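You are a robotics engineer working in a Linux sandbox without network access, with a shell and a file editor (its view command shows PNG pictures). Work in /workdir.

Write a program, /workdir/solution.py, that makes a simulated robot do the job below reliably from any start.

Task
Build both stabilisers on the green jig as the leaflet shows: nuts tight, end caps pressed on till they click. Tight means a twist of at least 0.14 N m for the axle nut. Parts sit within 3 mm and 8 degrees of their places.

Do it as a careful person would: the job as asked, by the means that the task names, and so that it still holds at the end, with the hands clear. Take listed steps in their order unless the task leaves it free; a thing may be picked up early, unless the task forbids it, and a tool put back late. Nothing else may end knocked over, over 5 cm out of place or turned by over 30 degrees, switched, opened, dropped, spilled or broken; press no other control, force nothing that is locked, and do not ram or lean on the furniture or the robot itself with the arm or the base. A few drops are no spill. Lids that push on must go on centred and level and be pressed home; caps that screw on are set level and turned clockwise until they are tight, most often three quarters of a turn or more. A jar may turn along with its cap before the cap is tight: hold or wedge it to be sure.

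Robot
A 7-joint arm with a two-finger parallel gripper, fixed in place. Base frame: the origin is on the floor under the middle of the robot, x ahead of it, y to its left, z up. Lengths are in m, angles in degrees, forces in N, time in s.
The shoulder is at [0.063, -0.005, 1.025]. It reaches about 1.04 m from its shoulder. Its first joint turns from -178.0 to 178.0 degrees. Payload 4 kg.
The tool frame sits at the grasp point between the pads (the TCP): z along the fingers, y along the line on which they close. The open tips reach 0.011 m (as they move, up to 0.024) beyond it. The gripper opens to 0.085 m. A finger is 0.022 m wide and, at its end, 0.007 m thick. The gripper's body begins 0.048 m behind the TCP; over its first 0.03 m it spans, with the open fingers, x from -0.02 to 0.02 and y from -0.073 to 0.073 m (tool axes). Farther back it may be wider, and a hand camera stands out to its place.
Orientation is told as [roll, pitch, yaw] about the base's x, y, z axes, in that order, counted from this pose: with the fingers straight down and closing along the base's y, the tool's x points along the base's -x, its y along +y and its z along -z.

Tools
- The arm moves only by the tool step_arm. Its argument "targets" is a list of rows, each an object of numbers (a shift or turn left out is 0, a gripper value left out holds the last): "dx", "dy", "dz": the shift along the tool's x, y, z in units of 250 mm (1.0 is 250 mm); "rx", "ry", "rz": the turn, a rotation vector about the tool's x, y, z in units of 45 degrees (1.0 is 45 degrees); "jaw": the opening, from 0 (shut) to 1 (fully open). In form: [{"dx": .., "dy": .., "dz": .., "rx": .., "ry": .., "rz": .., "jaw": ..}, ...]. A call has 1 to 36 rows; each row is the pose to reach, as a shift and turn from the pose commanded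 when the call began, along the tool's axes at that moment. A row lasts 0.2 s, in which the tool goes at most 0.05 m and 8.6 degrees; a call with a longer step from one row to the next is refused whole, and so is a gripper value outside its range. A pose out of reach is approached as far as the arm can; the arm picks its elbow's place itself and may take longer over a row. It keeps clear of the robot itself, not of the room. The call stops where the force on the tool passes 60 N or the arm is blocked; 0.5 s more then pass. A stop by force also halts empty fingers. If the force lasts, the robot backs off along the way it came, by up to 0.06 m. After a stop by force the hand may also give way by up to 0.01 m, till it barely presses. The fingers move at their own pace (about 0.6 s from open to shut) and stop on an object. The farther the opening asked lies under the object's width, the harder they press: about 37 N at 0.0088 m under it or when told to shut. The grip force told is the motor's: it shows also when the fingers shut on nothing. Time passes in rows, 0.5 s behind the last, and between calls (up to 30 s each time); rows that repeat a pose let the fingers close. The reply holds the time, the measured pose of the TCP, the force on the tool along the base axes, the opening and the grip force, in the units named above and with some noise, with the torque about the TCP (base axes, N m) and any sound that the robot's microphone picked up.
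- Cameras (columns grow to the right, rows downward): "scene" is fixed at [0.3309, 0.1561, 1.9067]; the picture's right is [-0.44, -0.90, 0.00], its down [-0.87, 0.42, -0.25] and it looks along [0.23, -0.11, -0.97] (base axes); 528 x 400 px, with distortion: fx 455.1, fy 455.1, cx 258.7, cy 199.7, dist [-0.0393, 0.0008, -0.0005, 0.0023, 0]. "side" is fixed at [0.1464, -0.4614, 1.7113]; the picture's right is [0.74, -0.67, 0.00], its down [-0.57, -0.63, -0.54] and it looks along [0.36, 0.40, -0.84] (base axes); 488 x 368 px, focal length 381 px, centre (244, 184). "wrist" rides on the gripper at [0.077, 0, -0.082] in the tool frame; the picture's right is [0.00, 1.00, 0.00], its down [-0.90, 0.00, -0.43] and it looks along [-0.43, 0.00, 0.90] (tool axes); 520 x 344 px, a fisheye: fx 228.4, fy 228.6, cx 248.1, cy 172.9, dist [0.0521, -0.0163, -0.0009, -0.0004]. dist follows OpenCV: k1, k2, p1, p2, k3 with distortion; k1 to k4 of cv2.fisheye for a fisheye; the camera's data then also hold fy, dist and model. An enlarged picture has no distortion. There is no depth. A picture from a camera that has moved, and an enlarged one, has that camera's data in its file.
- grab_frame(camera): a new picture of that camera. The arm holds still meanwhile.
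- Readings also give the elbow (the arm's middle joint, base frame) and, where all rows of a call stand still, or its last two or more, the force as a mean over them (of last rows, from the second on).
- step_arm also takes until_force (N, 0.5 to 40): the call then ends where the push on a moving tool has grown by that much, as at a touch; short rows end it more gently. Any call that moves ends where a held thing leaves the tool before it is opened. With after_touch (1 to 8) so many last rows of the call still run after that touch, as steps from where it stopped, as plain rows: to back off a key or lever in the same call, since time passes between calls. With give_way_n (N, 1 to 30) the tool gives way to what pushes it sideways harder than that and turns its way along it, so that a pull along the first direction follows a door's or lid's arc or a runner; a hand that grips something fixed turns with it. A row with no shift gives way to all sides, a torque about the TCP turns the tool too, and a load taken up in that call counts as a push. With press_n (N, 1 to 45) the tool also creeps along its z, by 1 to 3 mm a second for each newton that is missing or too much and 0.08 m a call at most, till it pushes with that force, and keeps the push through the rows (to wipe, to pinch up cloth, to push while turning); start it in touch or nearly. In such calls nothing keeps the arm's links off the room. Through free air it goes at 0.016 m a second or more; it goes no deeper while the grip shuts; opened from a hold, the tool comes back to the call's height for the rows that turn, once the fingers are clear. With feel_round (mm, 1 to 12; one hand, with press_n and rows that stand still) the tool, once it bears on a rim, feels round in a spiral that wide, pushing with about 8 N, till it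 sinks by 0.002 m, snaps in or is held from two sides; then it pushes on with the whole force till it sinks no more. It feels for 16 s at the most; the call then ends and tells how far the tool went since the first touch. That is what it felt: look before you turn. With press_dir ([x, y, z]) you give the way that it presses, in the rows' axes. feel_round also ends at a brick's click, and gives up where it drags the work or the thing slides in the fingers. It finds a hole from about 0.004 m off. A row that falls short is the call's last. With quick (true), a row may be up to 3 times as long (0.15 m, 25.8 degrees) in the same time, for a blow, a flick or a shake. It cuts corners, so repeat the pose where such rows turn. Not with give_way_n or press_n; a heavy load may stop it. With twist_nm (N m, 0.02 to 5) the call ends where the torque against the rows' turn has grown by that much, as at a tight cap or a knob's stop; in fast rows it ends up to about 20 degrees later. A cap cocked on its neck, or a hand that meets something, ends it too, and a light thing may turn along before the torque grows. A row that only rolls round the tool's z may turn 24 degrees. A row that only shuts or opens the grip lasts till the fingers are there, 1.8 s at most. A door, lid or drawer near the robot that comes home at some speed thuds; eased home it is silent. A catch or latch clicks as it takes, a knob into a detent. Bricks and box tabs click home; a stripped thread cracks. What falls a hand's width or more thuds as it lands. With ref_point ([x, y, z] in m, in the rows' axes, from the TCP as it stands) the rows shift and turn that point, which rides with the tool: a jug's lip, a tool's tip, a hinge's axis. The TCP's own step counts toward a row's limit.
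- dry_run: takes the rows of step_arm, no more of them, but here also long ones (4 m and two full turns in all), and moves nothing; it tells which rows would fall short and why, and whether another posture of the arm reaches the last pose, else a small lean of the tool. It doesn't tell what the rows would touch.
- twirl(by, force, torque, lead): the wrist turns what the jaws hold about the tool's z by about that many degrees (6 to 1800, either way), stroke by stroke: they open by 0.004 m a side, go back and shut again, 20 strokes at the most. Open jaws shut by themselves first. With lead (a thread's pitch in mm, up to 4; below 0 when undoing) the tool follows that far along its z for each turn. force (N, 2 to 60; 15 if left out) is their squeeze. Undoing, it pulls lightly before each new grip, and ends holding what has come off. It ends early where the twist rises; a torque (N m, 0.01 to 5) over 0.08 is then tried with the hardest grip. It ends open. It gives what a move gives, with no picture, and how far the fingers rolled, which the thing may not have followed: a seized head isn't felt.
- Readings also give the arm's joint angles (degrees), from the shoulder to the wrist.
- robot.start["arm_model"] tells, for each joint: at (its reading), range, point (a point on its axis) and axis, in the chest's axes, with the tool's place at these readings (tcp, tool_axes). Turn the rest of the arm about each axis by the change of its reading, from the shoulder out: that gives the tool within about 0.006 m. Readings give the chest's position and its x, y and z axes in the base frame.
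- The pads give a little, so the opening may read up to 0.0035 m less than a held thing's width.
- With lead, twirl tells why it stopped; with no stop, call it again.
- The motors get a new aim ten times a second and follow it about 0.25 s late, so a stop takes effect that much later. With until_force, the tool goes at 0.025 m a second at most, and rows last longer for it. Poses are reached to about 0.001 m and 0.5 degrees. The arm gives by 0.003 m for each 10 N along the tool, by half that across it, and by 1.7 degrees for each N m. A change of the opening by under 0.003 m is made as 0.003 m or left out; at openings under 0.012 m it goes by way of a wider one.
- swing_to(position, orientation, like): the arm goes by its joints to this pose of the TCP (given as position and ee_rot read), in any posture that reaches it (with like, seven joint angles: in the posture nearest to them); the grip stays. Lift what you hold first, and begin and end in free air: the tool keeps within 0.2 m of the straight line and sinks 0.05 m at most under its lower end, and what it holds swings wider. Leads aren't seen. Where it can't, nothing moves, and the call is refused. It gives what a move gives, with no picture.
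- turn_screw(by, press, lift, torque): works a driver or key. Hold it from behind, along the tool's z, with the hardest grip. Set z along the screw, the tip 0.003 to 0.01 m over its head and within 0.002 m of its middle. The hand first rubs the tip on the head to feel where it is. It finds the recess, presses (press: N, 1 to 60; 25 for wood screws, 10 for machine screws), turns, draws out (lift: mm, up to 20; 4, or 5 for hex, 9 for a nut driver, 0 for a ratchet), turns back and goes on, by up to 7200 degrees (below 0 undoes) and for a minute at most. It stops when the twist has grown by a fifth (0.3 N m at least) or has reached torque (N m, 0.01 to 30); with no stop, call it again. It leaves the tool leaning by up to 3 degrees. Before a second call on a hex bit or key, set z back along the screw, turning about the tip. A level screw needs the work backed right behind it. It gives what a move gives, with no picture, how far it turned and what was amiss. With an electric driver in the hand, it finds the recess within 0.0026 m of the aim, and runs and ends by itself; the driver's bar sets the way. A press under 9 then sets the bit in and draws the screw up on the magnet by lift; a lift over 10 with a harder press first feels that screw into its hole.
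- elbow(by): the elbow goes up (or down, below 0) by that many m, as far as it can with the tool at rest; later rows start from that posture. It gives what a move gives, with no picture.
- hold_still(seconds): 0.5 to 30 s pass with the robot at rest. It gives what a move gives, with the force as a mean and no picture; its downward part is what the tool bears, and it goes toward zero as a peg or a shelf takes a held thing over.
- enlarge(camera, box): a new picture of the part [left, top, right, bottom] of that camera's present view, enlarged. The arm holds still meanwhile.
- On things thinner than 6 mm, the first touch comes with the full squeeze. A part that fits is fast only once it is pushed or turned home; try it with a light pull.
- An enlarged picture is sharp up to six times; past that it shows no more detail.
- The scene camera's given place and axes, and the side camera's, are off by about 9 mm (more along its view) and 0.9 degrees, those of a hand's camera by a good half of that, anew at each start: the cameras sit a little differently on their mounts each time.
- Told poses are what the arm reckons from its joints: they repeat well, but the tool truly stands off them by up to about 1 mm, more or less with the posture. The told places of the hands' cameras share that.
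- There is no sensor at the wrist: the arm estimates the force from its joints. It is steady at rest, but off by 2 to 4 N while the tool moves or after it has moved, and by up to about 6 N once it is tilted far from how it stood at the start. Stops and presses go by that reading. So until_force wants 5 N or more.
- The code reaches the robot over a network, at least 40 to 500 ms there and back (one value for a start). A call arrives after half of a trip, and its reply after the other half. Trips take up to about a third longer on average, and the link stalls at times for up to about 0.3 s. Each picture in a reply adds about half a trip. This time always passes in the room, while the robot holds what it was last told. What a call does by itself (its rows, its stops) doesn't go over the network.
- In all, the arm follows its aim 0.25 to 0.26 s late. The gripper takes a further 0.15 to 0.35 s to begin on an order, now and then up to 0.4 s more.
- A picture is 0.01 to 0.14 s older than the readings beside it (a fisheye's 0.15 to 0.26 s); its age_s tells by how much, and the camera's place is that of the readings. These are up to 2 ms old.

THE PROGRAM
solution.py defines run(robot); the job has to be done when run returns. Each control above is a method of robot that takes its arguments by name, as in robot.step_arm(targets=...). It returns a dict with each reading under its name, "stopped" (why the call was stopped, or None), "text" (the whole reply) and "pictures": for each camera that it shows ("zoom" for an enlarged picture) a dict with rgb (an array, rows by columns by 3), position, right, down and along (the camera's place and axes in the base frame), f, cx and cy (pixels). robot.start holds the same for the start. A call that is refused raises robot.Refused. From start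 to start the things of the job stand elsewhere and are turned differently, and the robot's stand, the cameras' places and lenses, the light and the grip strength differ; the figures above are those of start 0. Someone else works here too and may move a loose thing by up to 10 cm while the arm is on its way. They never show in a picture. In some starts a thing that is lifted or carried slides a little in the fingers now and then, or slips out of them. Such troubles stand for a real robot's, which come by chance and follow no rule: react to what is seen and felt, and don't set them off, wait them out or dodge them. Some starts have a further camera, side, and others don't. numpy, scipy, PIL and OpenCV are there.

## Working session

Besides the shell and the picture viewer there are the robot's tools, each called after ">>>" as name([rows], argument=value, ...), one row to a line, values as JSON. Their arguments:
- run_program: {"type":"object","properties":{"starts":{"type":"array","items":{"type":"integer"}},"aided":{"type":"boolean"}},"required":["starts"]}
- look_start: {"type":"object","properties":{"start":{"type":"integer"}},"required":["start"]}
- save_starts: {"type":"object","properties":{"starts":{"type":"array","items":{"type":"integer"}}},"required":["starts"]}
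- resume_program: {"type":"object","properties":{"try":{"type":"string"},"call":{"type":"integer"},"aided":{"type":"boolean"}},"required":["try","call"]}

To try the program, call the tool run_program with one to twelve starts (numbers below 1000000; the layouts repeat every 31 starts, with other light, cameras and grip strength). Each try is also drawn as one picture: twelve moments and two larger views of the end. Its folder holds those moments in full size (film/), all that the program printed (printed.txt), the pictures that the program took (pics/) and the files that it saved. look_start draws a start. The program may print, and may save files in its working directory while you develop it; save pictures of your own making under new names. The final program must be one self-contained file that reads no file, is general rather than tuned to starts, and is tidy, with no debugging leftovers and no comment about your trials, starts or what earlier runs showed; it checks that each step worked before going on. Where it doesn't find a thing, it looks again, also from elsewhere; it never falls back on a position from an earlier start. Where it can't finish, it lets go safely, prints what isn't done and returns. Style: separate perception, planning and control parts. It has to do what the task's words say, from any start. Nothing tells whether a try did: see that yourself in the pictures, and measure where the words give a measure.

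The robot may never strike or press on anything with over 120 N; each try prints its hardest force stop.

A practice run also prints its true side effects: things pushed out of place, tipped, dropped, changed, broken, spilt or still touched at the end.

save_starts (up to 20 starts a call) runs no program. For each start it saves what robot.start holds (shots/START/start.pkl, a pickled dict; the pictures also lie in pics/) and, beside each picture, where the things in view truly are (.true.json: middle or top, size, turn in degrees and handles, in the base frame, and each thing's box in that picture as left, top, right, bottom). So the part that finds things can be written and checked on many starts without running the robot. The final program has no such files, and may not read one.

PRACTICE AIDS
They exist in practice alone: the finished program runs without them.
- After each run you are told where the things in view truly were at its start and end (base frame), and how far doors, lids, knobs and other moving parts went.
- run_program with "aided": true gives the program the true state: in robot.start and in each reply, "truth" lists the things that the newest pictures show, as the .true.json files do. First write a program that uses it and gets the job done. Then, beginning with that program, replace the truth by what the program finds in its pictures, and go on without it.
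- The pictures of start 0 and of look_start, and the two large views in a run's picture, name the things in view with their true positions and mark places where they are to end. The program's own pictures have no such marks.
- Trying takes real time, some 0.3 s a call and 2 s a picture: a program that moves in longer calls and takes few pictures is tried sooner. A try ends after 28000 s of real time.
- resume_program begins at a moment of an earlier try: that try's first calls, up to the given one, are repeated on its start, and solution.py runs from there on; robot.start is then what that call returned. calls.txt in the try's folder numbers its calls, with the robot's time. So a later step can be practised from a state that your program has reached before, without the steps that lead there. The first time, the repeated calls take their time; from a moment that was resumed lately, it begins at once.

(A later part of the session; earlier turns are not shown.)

View /workdir/runs/018_start77/film.png

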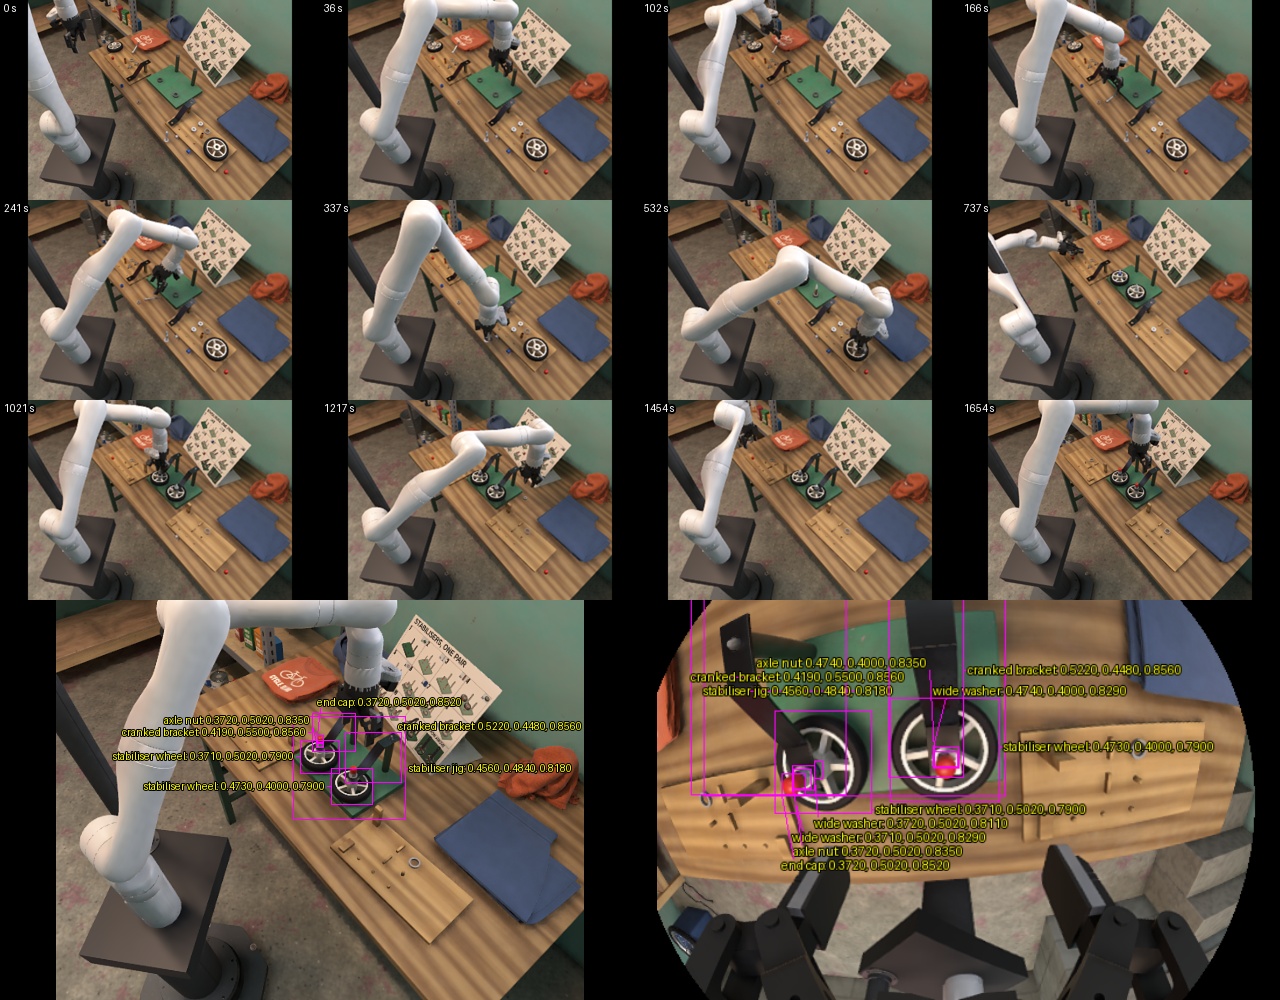

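```bash
cd /workdir && wc -l src/* && cat src/00_head.py src/10_geometry.py src/20_models.py
```

```text
   19 src/00_head.py
  224 src/10_geometry.py
  137 src/20_models.py
  224 src/30_fit.py
   57 src/40_scene.py
   31 src/42_calibrate.py
  282 src/44_find.py
  339 src/50_plan.py
  150 src/60_arm.py
  138 src/65_cell.py
  329 src/70_job.py
 1930 total
"""Builds the two stabilisers on the green jig, in the order of the leaflet.

Lengths are in mm and angles in degrees; poses are 4 x 4 matrices. The file has five
parts: geometry and part models, perception, planning, control, and the job itself.
"""
import contextlib
import functools
import itertools
import operator
from collections import Counter
from dataclasses import dataclass

import cv2
import numpy as np
from scipy import ndimage
from scipy.optimize import least_squares
from scipy.spatial.distance import cdist
from scipy.spatial.transform import Rotation


# ======================================================================================
# Geometry
# ======================================================================================

UP = np.array([0.0, 0.0, 1.0])
LEVEL = np.eye(3)[:2]
inverse = np.linalg.inv
norm = np.linalg.norm
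first = operator.itemgetter(0)


def frame(axes, place):
    pose = np.eye(4)
    pose[:3, :3], pose[:3, 3] = axes, place
    return pose


def shift(x=0.0, y=0.0, z=0.0):
    return frame(np.eye(3), (x, y, z))


def turn(axis, degrees):
    i, j = {"x": (1, 2), "y": (2, 0), "z": (0, 1)}[axis]
    c, s = np.cos(np.radians(degrees)), np.sin(np.radians(degrees))
    pose = np.eye(4)
    pose[i, i], pose[i, j], pose[j, i], pose[j, j] = c, -s, s, c
    return pose


def small_motion(values):
    """The pose for a shift (three values) and a rotation vector (three values)."""
    return frame(Rotation.from_rotvec(values[3:], degrees=True).as_matrix(), values[:3])


def motion_values(pose):
    return np.r_[pose[:3, 3], Rotation.from_matrix(pose[:3, :3]).as_rotvec(degrees=True)]


def placed(pose, points):
    return np.asarray(points, float) @ pose[:3, :3].T + pose[:3, 3]


def unit(vectors):
    return vectors / np.maximum(norm(vectors, axis=-1, keepdims=True), 1e-9)


def heading(vector):
    return np.degrees(np.arctan2(vector[1], vector[0]))


def wrapped(angle, period=360.0):
    return (angle + period / 2) % period - period / 2


def angle_between(a, b):
    return np.degrees(np.arccos(np.clip(unit(a) @ unit(b), -1, 1)))


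def tilt_of(pose):
    return angle_between(pose[:3, 2], UP)


def swing(a, b):
    """The shortest rotation that takes direction a to direction b."""
    return Rotation.from_rotvec(unit(np.cross(a, b)) * angle_between(a, b), degrees=True).as_matrix()


def levelled(pose):
    return frame(swing(pose[:3, 2], UP) @ pose[:3, :3], pose[:3, 3])


def raised(pose, height):
    return shift(z=height) @ pose


def along(a, b, step):
    """Evenly spaced points between a and b."""
    a, b = np.asarray(a, float), np.asarray(b, float)
    count = max(1, int(round(norm(b - a) / step)))
    return a + (b - a) * ((np.arange(count) + 0.5) / count)[:, None]


class Round:
    """A body of revolution about z with a convex section: (radius, height) pairs from below."""

    def __init__(self, *profile, bore=0.0, at=np.eye(4)):
        self.at, self.back = at, inverse(at)
        self.starts = np.array([(bore, profile[0][1]), *profile, (bore, profile[-1][1])], float)
        self.ends = np.roll(self.starts, -1, 0)
        if not bore:
            self.starts, self.ends = self.starts[:-1], self.ends[:-1]
        self.normals = unit(self.ends - self.starts) @ [[0, -1], [1, 0]]
        self.offsets = (self.normals * self.ends).sum(1)

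    def distance(self, points, overshoot=0.0):
        local = placed(self.back, points)
        radius, height = np.hypot(local[..., 0], local[..., 1]), local[..., 2]
        return np.max([radius * n[0] + height * n[1] - offset - overshoot * abs(n[1])
                       for n, offset in zip(self.normals, self.offsets)], axis=0)

    def _ring(self, radius, height, step):
        angles = np.linspace(0, 2 * np.pi, 4 * int(np.pi * radius / step / 2 + 1), endpoint=False)
        outward = np.c_[np.cos(angles), np.sin(angles), np.zeros(len(angles))]
        return radius * outward + height * UP, outward

    def edges(self, eye, step):
        """Points and tangents of the creases, and of the outline as seen from the eye."""
        eye = placed(self.back, eye)
        points, tangents = [], []
        for corner, below, above in zip(self.ends, self.normals, np.roll(self.normals, -1, 0)):
            ring, outward = self._ring(*corner, step)
            facing = [((eye - ring) * (n[0] * outward + n[1] * UP)).sum(1) > 0 for n in (below, above)]
            drawn = ((facing[0] != facing[1]) | (below @ above < 0.85)) & (corner[0] > 0)
            points.append(ring[drawn])
            tangents.append(np.cross(UP, outward[drawn]))
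        for a, b, n, offset in zip(self.starts, self.ends, self.normals, self.offsets):
            cosine = (offset - n[1] * eye[2]) / (n[0] * np.hypot(*eye[:2]) + 1e-9)
            for side in (-1, 1) if abs(cosine) < 1 else ():
                angle = np.arctan2(eye[1], eye[0]) + side * np.arccos(cosine)
                plane = np.array([[np.cos(angle), np.sin(angle), 0], UP])
                points.append(along(a, b, step) @ plane)
                tangents.append(np.tile(unit(b - a) @ plane, (len(points[-1]), 1)))
        return placed(self.at, np.vstack(points)), np.vstack(tangents) @ self.at[:3, :3].T

    def skin(self, step):
        """Points and normals spread over the surface."""
        points, normals = [], []
        for a, b, n in zip(self.starts, self.ends, self.normals):
            for radius, height in along(a, b, step):
                ring, outward = self._ring(radius, height, step)
                points.append(ring)
                normals.append(n[0] * outward + n[1] * UP)
        return placed(self.at, np.vstack(points)), np.vstack(normals) @ self.at[:3, :3].T


class Prism:
    """A convex polygon (corners anticlockwise) drawn out along z from low to high."""

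    def __init__(self, corners, low, high, at=np.eye(4)):
        corners = np.array(corners, float)
        self.foot, self.top = (placed(at, np.c_[corners, np.full(len(corners), z)]) for z in (low, high))
        axis = at[:3, 2]
        walls = unit(np.cross(np.roll(self.foot, -1, 0) - self.foot, axis))
        self.normals = np.vstack([walls, -axis, axis])
        self.offsets = (self.normals * np.vstack([self.foot, self.foot[0], self.top[0]])).sum(1)
        self.is_end = np.r_[np.zeros(len(walls)), 1, 1]

    def distance(self, points, overshoot=0.0):
        return (self.normals @ points.T - (self.offsets + overshoot * self.is_end)[:, None]).max(0)

    def edges(self, eye, step):
        lines = [*zip(self.foot, np.roll(self.foot, -1, 0)), *zip(self.top, np.roll(self.top, -1, 0)),
                 *zip(self.foot, self.top)]
        points = [along(a, b, step) for a, b in lines]
        tangents = [np.tile(unit(b - a), (len(p), 1)) for (a, b), p in zip(lines, points)]
        return np.vstack(points), np.vstack(tangents)

    def skin(self, step):
        following = np.roll(np.arange(len(self.foot)), -1)
        faces = [np.array([self.foot[i], self.foot[j], self.top[j], self.top[i]]) for i, j in enumerate(following)]
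        points, normals = [], []
        for face, normal in zip([*faces, self.foot, self.top], self.normals):
            side = unit(face[1] - face[0])
            axes = np.array([side, np.cross(normal, side)])
            flat = (face - face[0]) @ axes.T
            spans = [along([low], [high], step)[:, 0] for low, high in zip(flat.min(0), flat.max(0))]
            grid = face[0] + np.array(list(itertools.product(*spans))) @ axes
            points.append(grid[self.distance(grid) < 0.01])
            normals.append(np.tile(normal, (len(points[-1]), 1)))
        return np.vstack(points), np.vstack(normals)


def tube(radius, low, high, x=0.0, y=0.0, bore=0.0):
    return Round((radius, low), (radius, high), bore=bore, at=shift(x, y))


def box(xs, ys, zs, at=np.eye(4)):
    (x0, x1), (y0, y1) = sorted(xs), sorted(ys)
    return Prism([(x0, y0), (x1, y0), (x1, y1), (x0, y1)], *sorted(zs), at=at)


def hexagon(across_flats, low, high):
    """A hexagonal prism with two flats facing along x."""
    angles = np.radians(np.arange(30, 390, 60))
    return Prism(across_flats / np.sqrt(3) * np.c_[np.cos(angles), np.sin(angles)], low, high)


class Shape:
    """Solids joined together, less some holes."""

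    def __init__(self, solids, holes=(), step=1.0, spacing=1.8):
        self.solids, self.holes, self.step, self.spacing = list(solids), list(holes), step, spacing
        points, normals = map(np.vstack, zip(*(solid.skin(spacing) for solid in self.solids)))
        outside = (self.distance(points + 0.2 * normals) > 0.1) & (self.distance(points) < 0.05)
        self.points, self.normals = points[outside], normals[outside]
        rims = np.vstack([solid.edges(1e4 * UP, spacing)[0] for solid in self.solids])
        self.hull = np.vstack([self.points, rims])
        self.low, self.high = self.hull.min(0), self.hull.max(0)
        self.middle = (self.low + self.high) / 2
        self.radius = norm(self.hull - self.middle, axis=1).max()

    def distance(self, points):
        """Signed distance from the surface; beside corners it errs on the near side."""
        distance = np.min([solid.distance(points) for solid in self.solids], axis=0)
        for hole in self.holes:
            distance = np.maximum(distance, -hole.distance(points, overshoot=0.5))
        return distance

    def hides(self, points, eye):
        """Which of the points this shape hides from the eye."""
        rays = unit(eye - points) + 1e-12
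        crossings = (np.array([self.low - 0.1, self.high + 0.1])[..., None] - points.T) / rays.T
        enter, leave = np.maximum(crossings.min(0).max(0), 0), crossings.max(0).min(0)
        lengths = enter[:, None] + np.r_[0.4, 1:12:1.2, 12:2 * self.radius:min(2 * self.step, 3.5)]
        ray, sample = np.nonzero(lengths < leave[:, None])
        inside = self.distance(points[ray] + lengths[ray, sample, None] * rays[ray]) < -0.04
        return np.bincount(ray[inside], minlength=len(points)) > 0

    def visible_edges(self, eye, step):
        points, tangents = map(np.vstack, zip(*(body.edges(eye, step) for body in self.solids + self.holes)))
        seen = (np.abs(self.distance(points)) < 0.05) & ~self.hides(points, eye)
        return points[seen], tangents[seen]



# ======================================================================================
# Models of the parts, the jig, the kit boards and the hand
# ======================================================================================

SIDEWAYS = frame([[0, 0, 1], [1, 0, 0], [0, 1, 0]], (0, 0, 0))  # draws a (y, z) section out along x
POINTING_DOWN = turn("y", 180)
FULL_OPENING = 85.0

PLATE_HEIGHT = 22.0
SOCKET_HEIGHT = 7.5
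SOCKETS = [(-72.0, -48.0), (72.0, -48.0)]
STATION_NAMES = ["left", "right"]
POST_OFFSET = 130.0
POST_HEIGHT = 121.0
PIN_TOP = 134.0
BOARD_HEIGHT = 12.0
TIP_HEIGHT = 89.0  # of a bolt in its socket
BRACKET_RISE = 60.3
THREAD_LEAD = 1.5
SNUG_TORQUES = (0.2, 0.18, 0.16)  # N m; the lesser ones are for a grip that slips on the nut
FINAL_TORQUE = 0.4  # N m; the wrist's estimate is rough, so this lies well above what counts as tight


@dataclass(eq=False)
class Kind:
    """A kind of part. Its frame has z along the bolt, from the face that goes down."""
    name: str
    shape: Shape
    colours: tuple
    width: float  # between the pads
    grip: tuple  # the ends (y, z) of the line that the pads should cover
    leans: tuple  # the least and the greatest lean of the hand with which it can be fitted
    period: int = 0  # the turn about z after which it looks the same; 0 if it is round
    reversible: bool = False

    @property
    def height(self):
        return self.shape.high[2]

    @property
    def is_small(self):
        return self.shape.radius < 30

    @property
    def steadiness(self):
        """The tilt from which it safely rocks back to standing."""
        return 0.45 * heading((self.height / 2, self.shape.high[0]))


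def _wheel():
    rim = tube(44.9, 0, 24.6, bore=40.8)
    tyre = Round((52.9, 0), (57.5, 6.3), (57.5, 18.3), (52.9, 24.6), bore=44.9)
    return Shape([tube(16, 0, 37, bore=7.5), rim, tyre], step=1.5)


def _bracket():
    start, foot, knee, end, rise, thickness, mitre = -16.1, 31.7, 93.3, 149.5, BRACKET_RISE, 3.9, 1.6
    under = [(start, 0), (foot, 0), (knee, rise), (end, rise)]
    over = [(y - mitre * (y in (foot, knee)), z + thickness) for y, z in under]
    lengths = [Prism([under[i], under[i + 1], over[i + 1], over[i]], -15, 15, SIDEWAYS) for i in range(3)]
    return Shape(lengths, [tube(5.6, 0, thickness), tube(5.9, rise, rise + thickness, y=POST_OFFSET)], step=1.5)


def _bolt():
    return Shape([hexagon(17, 0, 6.1), tube(11.5, 6.1, 8.1), Round((4.9, 8.1), (4.9, 86.7), (4, 88))])


def _cap():
    body = Round((9, 0), (9, 11.7), (7.7, 15.2), (7.1, 15.9), (4.2, 17.5), (1, 17.9))
    return Shape([body], [tube(5.3, 0, 14.4)], step=0.7)


def _ring(radius, bore, height):
    return Shape([tube(radius, 0, height, bore=bore)], step=0.7)


STEEL = ("steel", "white")
BOLT = Kind("bolt", _bolt(), STEEL, 9.8, ((0, 33), (0, 61)), (0, 0), period=60)
BUSH = Kind("bush", _ring(6.95, 5.3, 38), ("brass",), 13.9, ((0, 18), (0, 38)), (-35, 10), reversible=True)
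WHEEL = Kind("wheel", _wheel(), STEEL + ("black",), 32.0, ((0, 24), (0, 37)), (-40, 10))
WASHER = Kind("washer", _ring(12, 5.4, 2.5), STEEL, 24.0, ((0, -3), (0, 5.5)), (-30, 10), reversible=True)
SPACER = Kind("spacer", _ring(9.5, 5.4, 12), ("blue",), 19.0, ((0, 2), (0, 12)), (-35, 10), reversible=True)
BRACKET = Kind("bracket", _bracket(), ("black", "steel"), 30.0, ((58, 28.5), (72, 42)), (-30, -10), period=360)
NUT = Kind("nut", Shape([hexagon(17.05, 0, 10)], [tube(5.25, 0, 10)], step=0.7), STEEL, 17.0,
           ((0, 2), (0, 10)), (-30, 10), period=60, reversible=True)
CAP = Kind("cap", _cap(), ("red",), 18.0, ((0, 3), (0, 12)), (-20, 10))

# The leaflet's steps, each with the height of the part's seat above the jig's plate.
STEPS = [(BOLT, TIP_HEIGHT - BOLT.height), (BUSH, 9.1), (WHEEL, 9.1), (WASHER, 47.1), (SPACER, 49.6),
         (BRACKET, 61.6), (WASHER, 65.6), (NUT, 68.1), (CAP, 80.0)]

# The jig's frame lies in the middle of the plate's top, with y from the sockets to the posts.
SOCKET = Shape([tube(17, 0, SOCKET_HEIGHT)], [hexagon(17.75, 0, SOCKET_HEIGHT)])
JIG = Shape([box((-140, 140), (-100, 100), (-PLATE_HEIGHT, 0)),
             *(tube(17, 0, SOCKET_HEIGHT, x, y) for x, y in SOCKETS),
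             *(tube(11, 0, POST_HEIGHT, x, y + POST_OFFSET) for x, y in SOCKETS),
             *(tube(4.5, POST_HEIGHT, PIN_TOP, x, y + POST_OFFSET) for x, y in SOCKETS)], step=5)
BOLT_HEAD = Shape([hexagon(17, 0, 6.1), tube(11.6, 6.1, 8.1)])
BOLT_TIP = Shape([Round((4.9, -8), (4.9, -1.3), (4, 0))], step=0.4)


@functools.cache
def board_shape(side):
    """A kit board with its rests and pegs. The left one (side -1) mirrors the right one."""
    def block(x, y, half_x, half_y, height):
        return box((side * x - half_x, side * x + half_x), (y - half_y, y + half_y), (0, height))

    return Shape([box((-165, 165), (-80, 80), (-BOARD_HEIGHT, 0)), tube(14.3, 0, 6, side * 10, 45, bore=10.5),
                  tube(4, 0, 14, side * 12), *(tube(3.5, 0, 6, side * x, -50) for x in (-90, -40, 12)),
                  block(-40, 0, 2.8, 15, 9), block(-40, 50, 2.8, 15, 9),
                  block(-135, -45, 10, 12, 12), block(-135, 58, 10, 6, 72)], step=2.5)


def tip_reach(opening):
    """How far the finger tips stand beyond the TCP; they swing on 57 mm links."""
    return np.sqrt(57.15 ** 2 - (opening / 2 - 4.9) ** 2) - 32.8


@functools.cache
def finger_shape(narrow, wide):
    """The room, in the tool's frame, that the fingers sweep between two openings."""
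    tip, inner, outer = tip_reach(narrow), narrow / 2, wide / 2
    return Shape([solid for side in (-1, 1) for solid in (
        box((-11, 11), (side * inner, side * (outer + 7)), (tip - 38, tip)),
        box((-13.5, 13.5), (side * (inner + 7), side * (outer + 14.5)), (tip - 48, tip - 6.5)))], step=2, spacing=3)


@functools.cache
def hand_shape(opening):
    """The hand behind the fingers: knuckles, body and camera."""
    knuckle, back = opening / 2 + 30, tip_reach(opening) - 48
    section = [(-75, -90), (75, -90), (75, -60), (knuckle, back), (-knuckle, back), (-75, -60)]
    gap = box((-30, 30), (-opening / 2 - 12, opening / 2 + 12), (-48, 0))
    return Shape([Prism(section, -20, 20, SIDEWAYS), tube(45, -320, -72), box((-62, 112), (-22, 22), (-175, -72))],
                 [gap], step=4, spacing=8)
```

```bash
cd /workdir && cat src/30_fit.py src/40_scene.py src/42_calibrate.py
```

```text
# ======================================================================================
# Perception: fitting models to pictures
# ======================================================================================

class View:
    """An undistorted picture with the pose of its camera (x right, y down, z ahead)."""

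    def __init__(self, rgb, pose, focal, centre, tool=None, screens=()):
        self.rgb, self.pose, self.focal, self.centre = rgb, pose, focal, np.array(centre, float)
        self.tool = tool
        self.screens = list(screens)  # (shape, pose) of things that block the sight
        self.smooth = cv2.GaussianBlur(rgb.astype(np.float32), (0, 0), 0.9)
        self._fields = {}

    @property
    def eye(self):
        return self.pose[:3, 3]

    def project(self, points):
        local = (np.asarray(points, float) - self.eye) @ self.pose[:3, :3]
        return self.centre + self.focal * local[..., :2] / np.maximum(local[..., 2:], 1.0)

    def drawn(self, pose, points, tangents):
        """Pixels and normals of the edge points of a shape that has this pose."""
        pixels = self.project(placed(pose, points))
        ahead = unit(self.project(placed(pose, points + 0.1 * tangents)) - pixels)
        return pixels, ahead @ [[0, -1], [1, 0]]

    def rays(self, pixels):
        flat = (np.asarray(pixels, float) - self.centre) / self.focal
        return np.concatenate([flat, np.ones_like(flat[..., :1])], axis=-1) @ self.pose[:3, :3].T

    def on_plane(self, pixels, point, normal=UP):
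        """Where the pixels' rays meet the plane through the point."""
        rays = self.rays(pixels)
        return self.eye + rays * (((point - self.eye) @ normal) / (rays @ normal))[..., None]

    def shows(self, pixels, margin=3):
        return np.all((pixels >= margin) & (pixels <= np.array(self.rgb.shape[1::-1]) - 1 - margin), axis=-1)

    def pixel_size(self, point):
        return max((point - self.eye) @ self.pose[:3, 2], 1.0) / self.focal

    def blocked(self, points):
        hidden = np.zeros(len(points), bool)
        for shape, pose in self.screens:
            back = inverse(pose)
            hidden |= shape.hides(placed(back, points), placed(back, self.eye))
        return hidden

    def colours(self, pixels):
        pixels = pixels.astype(np.float32)
        return cv2.remap(self.smooth, pixels[..., 0], pixels[..., 1], cv2.INTER_LINEAR,
                         borderMode=cv2.BORDER_REPLICATE)

    def masks(self):
        """The pixels of each colour, judged mostly by the ratios of their channels."""
        red, green, blue = np.moveaxis(np.log(self.smooth + 8), -1, 0)
        redness, blueness, brightness = red - green, blue - green, self.smooth.mean(-1)
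        grey = (np.abs(redness + 0.03) < 0.14) & (np.abs(blueness - 0.03) < 0.17)
        brass = (redness > 0.29) & (blueness < np.minimum(-0.3, -0.5 * redness))
        bore = (brightness < 36) & (redness > 0.04) & (blueness < 0)
        return {"steel": grey & (brightness >= 60), "white": grey & (brightness >= 145),
                "wood": (np.abs(redness - 0.2) < 0.13) & (np.abs(blueness + 0.35) < 0.22),
                "black": (np.abs(blueness - 0.1) < 0.25) & (brightness < np.where(np.abs(redness) < 0.17, 60, 42)),
                "green": (redness < -0.15) & (blueness < -0.1),
                "blue": (blueness > 0.22) & (redness < 0.1) & (brightness > 25),
                "red": (redness > 0.4) & (blueness > -0.25 * redness) & (brightness > 25),
                "brass": brass | bore}

    def brush(self, size, point):
        """A square of pixels that is this wide at the point."""
        return np.ones((int(size / self.pixel_size(point)) | 1,) * 2, np.uint8)

    def silhouette(self, shape, pose):
        pixels = self.project(placed(pose, shape.hull))
        mask = np.zeros(self.rgb.shape[:2], np.uint8)
        mask[tuple(np.round(pixels[self.shows(pixels, 0)]).astype(int).T[::-1])] = 1
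        if not mask.any():
            return mask
        return cv2.morphologyEx(mask, cv2.MORPH_CLOSE, self.brush(2 * shape.spacing, placed(pose, shape.middle)))

    def edge_field(self, scale):
        """Edge directions of the picture shrunk by scale, as the cosine and sine of twice the
        normal's angle, each times a weight that nears one on every clear edge."""
        if scale not in self._fields:
            small = cv2.resize(self.rgb.astype(np.float32), None, fx=1 / scale, fy=1 / scale,
                               interpolation=cv2.INTER_AREA)
            small = cv2.GaussianBlur(small, (0, 0), 0.7)
            gx, gy = (cv2.Sobel(small, cv2.CV_32F, *order, scale=1 / 8) for order in ((1, 0), (0, 1)))
            xx, yy, xy = (gx * gx).sum(2), (gy * gy).sum(2), (gx * gy).sum(2)
            floor = 30 + 0.15 * cv2.dilate(xx + yy, np.ones((3, 3)))
            self._fields[scale] = np.dstack([xx - yy, 2 * xy]) / (xx + yy + floor)[..., None]
        return self._fields[scale]


def doubled(normals):
    """Unit normals in the form that the edge field has."""
    return np.c_[normals[:, 0] ** 2 - normals[:, 1] ** 2, 2 * normals.prod(1)].astype(np.float32)


class Outline:
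    """The edges of a shape that a view should show."""

    def __init__(self, view, shape, pose, screened=True, step=None):
        step = step or shape.step
        points, tangents = shape.visible_edges(placed(inverse(pose), view.eye), step)
        world = placed(pose, points)
        pixels = view.project(world)
        spread = pixels * view.pixel_size(placed(pose, shape.middle)) / step
        weights = 1 / np.maximum(1 - cdist(spread, spread) / 1.3, 0).sum(1)  # edges that coincide count once
        seen = view.shows(pixels) & ~view.blocked(world) if screened else slice(None)
        self.view, self.total = view, weights.sum()
        self.points, self.tangents, self.weights = points[seen], tangents[seen], weights[seen]

    def drawn(self, pose):
        return self.view.drawn(pose, self.points, self.tangents)

    def measure(self, pose, reach):
        """Look up to reach pixels to each side of every edge point for an edge of the picture.
        Gives the pixels found, the normals, how far off they lie and how clear they are."""
        pixels, normals = self.drawn(pose)
        steps = np.arange(-reach - 2, reach + 3)
        line = pixels[:, None] + steps[:, None] * normals[:, None]
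        sideways = (normals @ [[0, -1], [1, 0]])[:, None]
        left, right = self.view.colours(line - sideways), self.view.colours(line + sideways)
        middle = (left + right + self.view.colours(line)) / 3
        across = norm(middle[:, 2:] - middle[:, :-2], axis=-1) / 2
        lengthwise = norm(right - left, axis=-1)[:, 2:-2] / 2
        before, peak, after = across[:, :-2], across[:, 1:-1], across[:, 2:]
        clarity = np.clip((peak ** 2 - 6 * lengthwise ** 2) / (peak ** 2 + 9), 0, 1)
        clarity *= (peak >= before) & (peak >= after)
        merit = clarity * np.sqrt(peak) * np.exp(-(steps[2:-2] / reach) ** 2)
        best = np.arange(len(pixels)), merit.argmax(1)
        bend = np.minimum(before[best] - 2 * peak[best] + after[best], -1e-6)
        offsets = best[1] - reach + np.clip((before[best] - after[best]) / (2 * bend), -0.5, 0.5)
        return pixels + offsets[:, None] * normals, normals, offsets, clarity[best]


def support(outlines, pose):
    """The share of the outlines that the pictures bear out, with all directions counting alike."""
    borne, expected = np.zeros((2, 2)), 1e-3 * np.eye(2)
    for outline in (outline for outline in outlines if len(outline.points)):
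        _, normals, offsets, clarity = outline.measure(pose, 3)
        borne += normals.T * outline.weights * clarity * np.exp(-(offsets / 1.8) ** 4) @ normals
        expected += normals.T * outline.weights @ normals * max(1, 0.35 * outline.total / outline.weights.sum())
    return np.sqrt(max(np.linalg.det(borne), 0) / np.linalg.det(expected))


def slide(views, shape, pose, reach, grain, plane=LEVEL):
    """Slide the shape by up to reach, along the plane's two directions, to where its outline best
    matches the pictures at a coarseness of grain. Gives the match (at most one) and that pose."""
    steps = np.arange(-np.ceil(reach / grain), np.ceil(reach / grain) + 1) * grain
    offsets = np.stack(np.meshgrid(steps, steps), axis=-1).reshape(-1, 2) @ plane
    match, expected = np.zeros(len(offsets)), 1.0
    for view in views:
        outline = Outline(view, shape, pose, screened=False, step=max(shape.step, 1.5 * grain, shape.radius / 30))
        size = view.pixel_size(placed(pose, shape.middle))
        pixels, normals = outline.drawn(pose)
        expected += max(outline.weights[view.shows(pixels)].sum(), 0.5 * outline.total / len(views))
        near = view.shows(pixels, -reach / size)
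        if not near.any():
            continue
        scale = max(1, int(round(grain / size)))
        local = ((placed(pose, outline.points[near]) - view.eye) @ view.pose[:3, :3]).astype(np.float32)
        moves = (offsets @ view.pose[:3, :3]).astype(np.float32)
        x, y, z = (np.add.outer(moves[:, axis], local[:, axis]) for axis in range(3))
        zoom = np.float32(view.focal / scale) / np.maximum(z, 1)
        left, top = ((view.centre + 0.5) / scale - 0.5).astype(np.float32)
        field = cv2.remap(view.edge_field(scale), left + x * zoom, top + y * zoom, cv2.INTER_LINEAR)
        match += field.reshape(len(offsets), -1) @ (doubled(normals) * outline.weights[:, None])[near].astype(np.float32).ravel()
    return match.max() / expected, shift(*offsets[match.argmax()]) @ pose


def refine(views, shape, pose, slack, axes=np.eye(3), reach=1.2):
    """Fit the shape's pose to the edges in the views, from up to reach away. Slack tells how
    freely it may shift along and turn about the axes. Gives the share of its edges that the
    pictures bear out, and the pose."""
    pivot = frame(axes, placed(pose, shape.middle))
    rest, slack = inverse(pivot) @ pose, np.maximum(slack, 1e-4)
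    size = np.mean([view.pixel_size(pivot[:3, 3]) for view in views])

    def posed(values):
        return pivot @ small_motion(values) @ rest

    values, outlines = np.zeros(6), []
    for count, share in enumerate((1, 1, 0.7, 0.5, 0.35, 0.25, 0, 0)):
        pixels = max(2, int(round(share * reach / size)))
        if count % 3 == 0:
            outlines = [Outline(view, shape, posed(values)) for view in views]
            outlines = [outline for outline in outlines if len(outline.points) >= 8]
            if not outlines:
                return 0.0, pose
        current, nudged = posed(values), [posed(values + 0.01 * axis) for axis in np.eye(6)]
        rows, errors = [np.diag(1 / slack)], [-values / slack]
        for outline in outlines:
            _, normals, offsets, clarity = outline.measure(current, pixels)
            drawn = outline.view.project(np.array([placed(p, outline.points) for p in (current, *nudged)]))
            weights = np.sqrt(clarity * outline.weights) / (1 + (offsets / (0.6 * pixels)) ** 2) / (0.5 * pixels)
            rows.append(((drawn[1:] - drawn[0]) * normals).sum(-1).T / 0.01 * weights[:, None])
            errors.append(offsets * weights)
        values = values + np.linalg.lstsq(np.vstack(rows), np.concatenate(errors), rcond=None)[0]
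    return support(outlines, posed(values)), posed(values)


def turned_to_head(views, pose, turns=range(-30, 30)):
    """The bolt's pose, turned to match the corners of its head that show beneath the flange."""
    def evidence(candidate):
        total, count = 0.0, 5
        for view in views:
            eye = placed(inverse(candidate), view.eye)
            points, tangents = BOLT_HEAD.solids[0].edges(eye, 0.25)
            seen = ~BOLT_HEAD.hides(points, eye)
            pixels, normals = view.drawn(candidate, points[seen], tangents[seen])
            for step in (-1, 0, 1):
                at = (pixels + step * normals).T[::-1]
                field = [ndimage.map_coordinates(view.edge_field(1)[..., k], at, order=1) for k in (0, 1)]
                total += (np.transpose(field) * doubled(normals)).sum()
            count += len(pixels)
        return total / np.sqrt(count)

    return max((pose @ turn("z", angle) for angle in turns), key=evidence)


@dataclass(eq=False)
class Part:
    kind: Kind
    pose: np.ndarray
    score: float = 1.0
    failures: int = 0

    @property
    def middle(self):
        return placed(self.pose, self.kind.shape.middle)

    def coincides_with(self, other):
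        return other.kind is self.kind and norm(other.middle - self.middle) < 0.8 * self.kind.width


@dataclass
class Station:
    """One of the jig's two places."""
    name: str
    socket: np.ndarray
    tip: np.ndarray  # the top of its bolt
    served: bool = False  # whether the next part has been brought, so that it may be on already

    def seat(self, height):
        return raised(self.tip, height - TIP_HEIGHT)


class Scene:
    """What is known of the bench and the things on it."""

    def __init__(self):
        self.jig = None
        self.stations = []
        self.boards = []  # (shape, pose)
        self.spots = []  # where a part might be set down
        self.clutter = []  # where things lie that have no model
        self.loose = []
        self.fitted = []

    @property
    def bench(self):
        return self.jig[2, 3] - PLATE_HEIGHT

    def missing(self):
        """How many parts of each kind are not accounted for."""
        return Counter(kind for kind, _ in STEPS * len(SOCKETS)) - Counter(part.kind for part in self.loose + self.fitted)

    def ground(self):
        """The height map without any parts."""
        return self.terrain(*self.loose, *self.fitted)

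    def terrain(self, *without):
        parts = [(part.kind.shape, part.pose) for part in self.loose + self.fitted if part not in without]
        bodies = [(JIG, self.jig)] + self.boards + parts
        return Terrain(self.jig, np.vstack([placed(pose, shape.hull) for shape, pose in bodies]))


def calibrate(sightings):
    """From sightings (view, socket number, socket pose) taken from several sides, find how the
    camera is off its given place. Gives that correction, both sockets and the misfit."""
    marks = tube(17, 0, SOCKET_HEIGHT).edges(1e4 * UP, 15)[0]
    seen = [(view.pose, number, placed(inverse(view.pose) @ pose, marks)) for view, number, pose in sightings]

    def sockets(values):
        places = values[6:].reshape(2, 3)
        return [shift(*place) @ turn("z", heading(places[1] - places[0])) for place in places]

    def misfit(values):
        correction, poses = small_motion(values[:6]), sockets(values)
        errors = []
        for camera, number, points in seen:
            error = placed(inverse(camera @ correction) @ poses[number], marks) - points
            depth = (error * unit(points)).sum(1, keepdims=True) * unit(points)
            errors.append(error - 0.9 * depth)
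        return np.ravel(errors)

    guesses = [np.mean([pose[:3, 3] for _, n, pose in sightings if n == number], axis=0) for number in (0, 1)]
    result = least_squares(misfit, np.r_[np.zeros(6), np.ravel(guesses)], loss="soft_l1", f_scale=0.3)
    return small_motion(result.x[:6]), sockets(result.x), np.sqrt(np.mean(result.fun ** 2))


def white_balance(sightings):
    """Gains for the three channels that turn the sockets' tops a middle grey."""
    marks = tube(13.5, SOCKET_HEIGHT - 0.1, SOCKET_HEIGHT).edges(1e4 * UP, 3)[0]
    greys = [view.colours(view.project(placed(pose, marks))[None])[0] for view, _, pose in sightings]
    return 115 / np.median(np.vstack(greys), axis=0)
```

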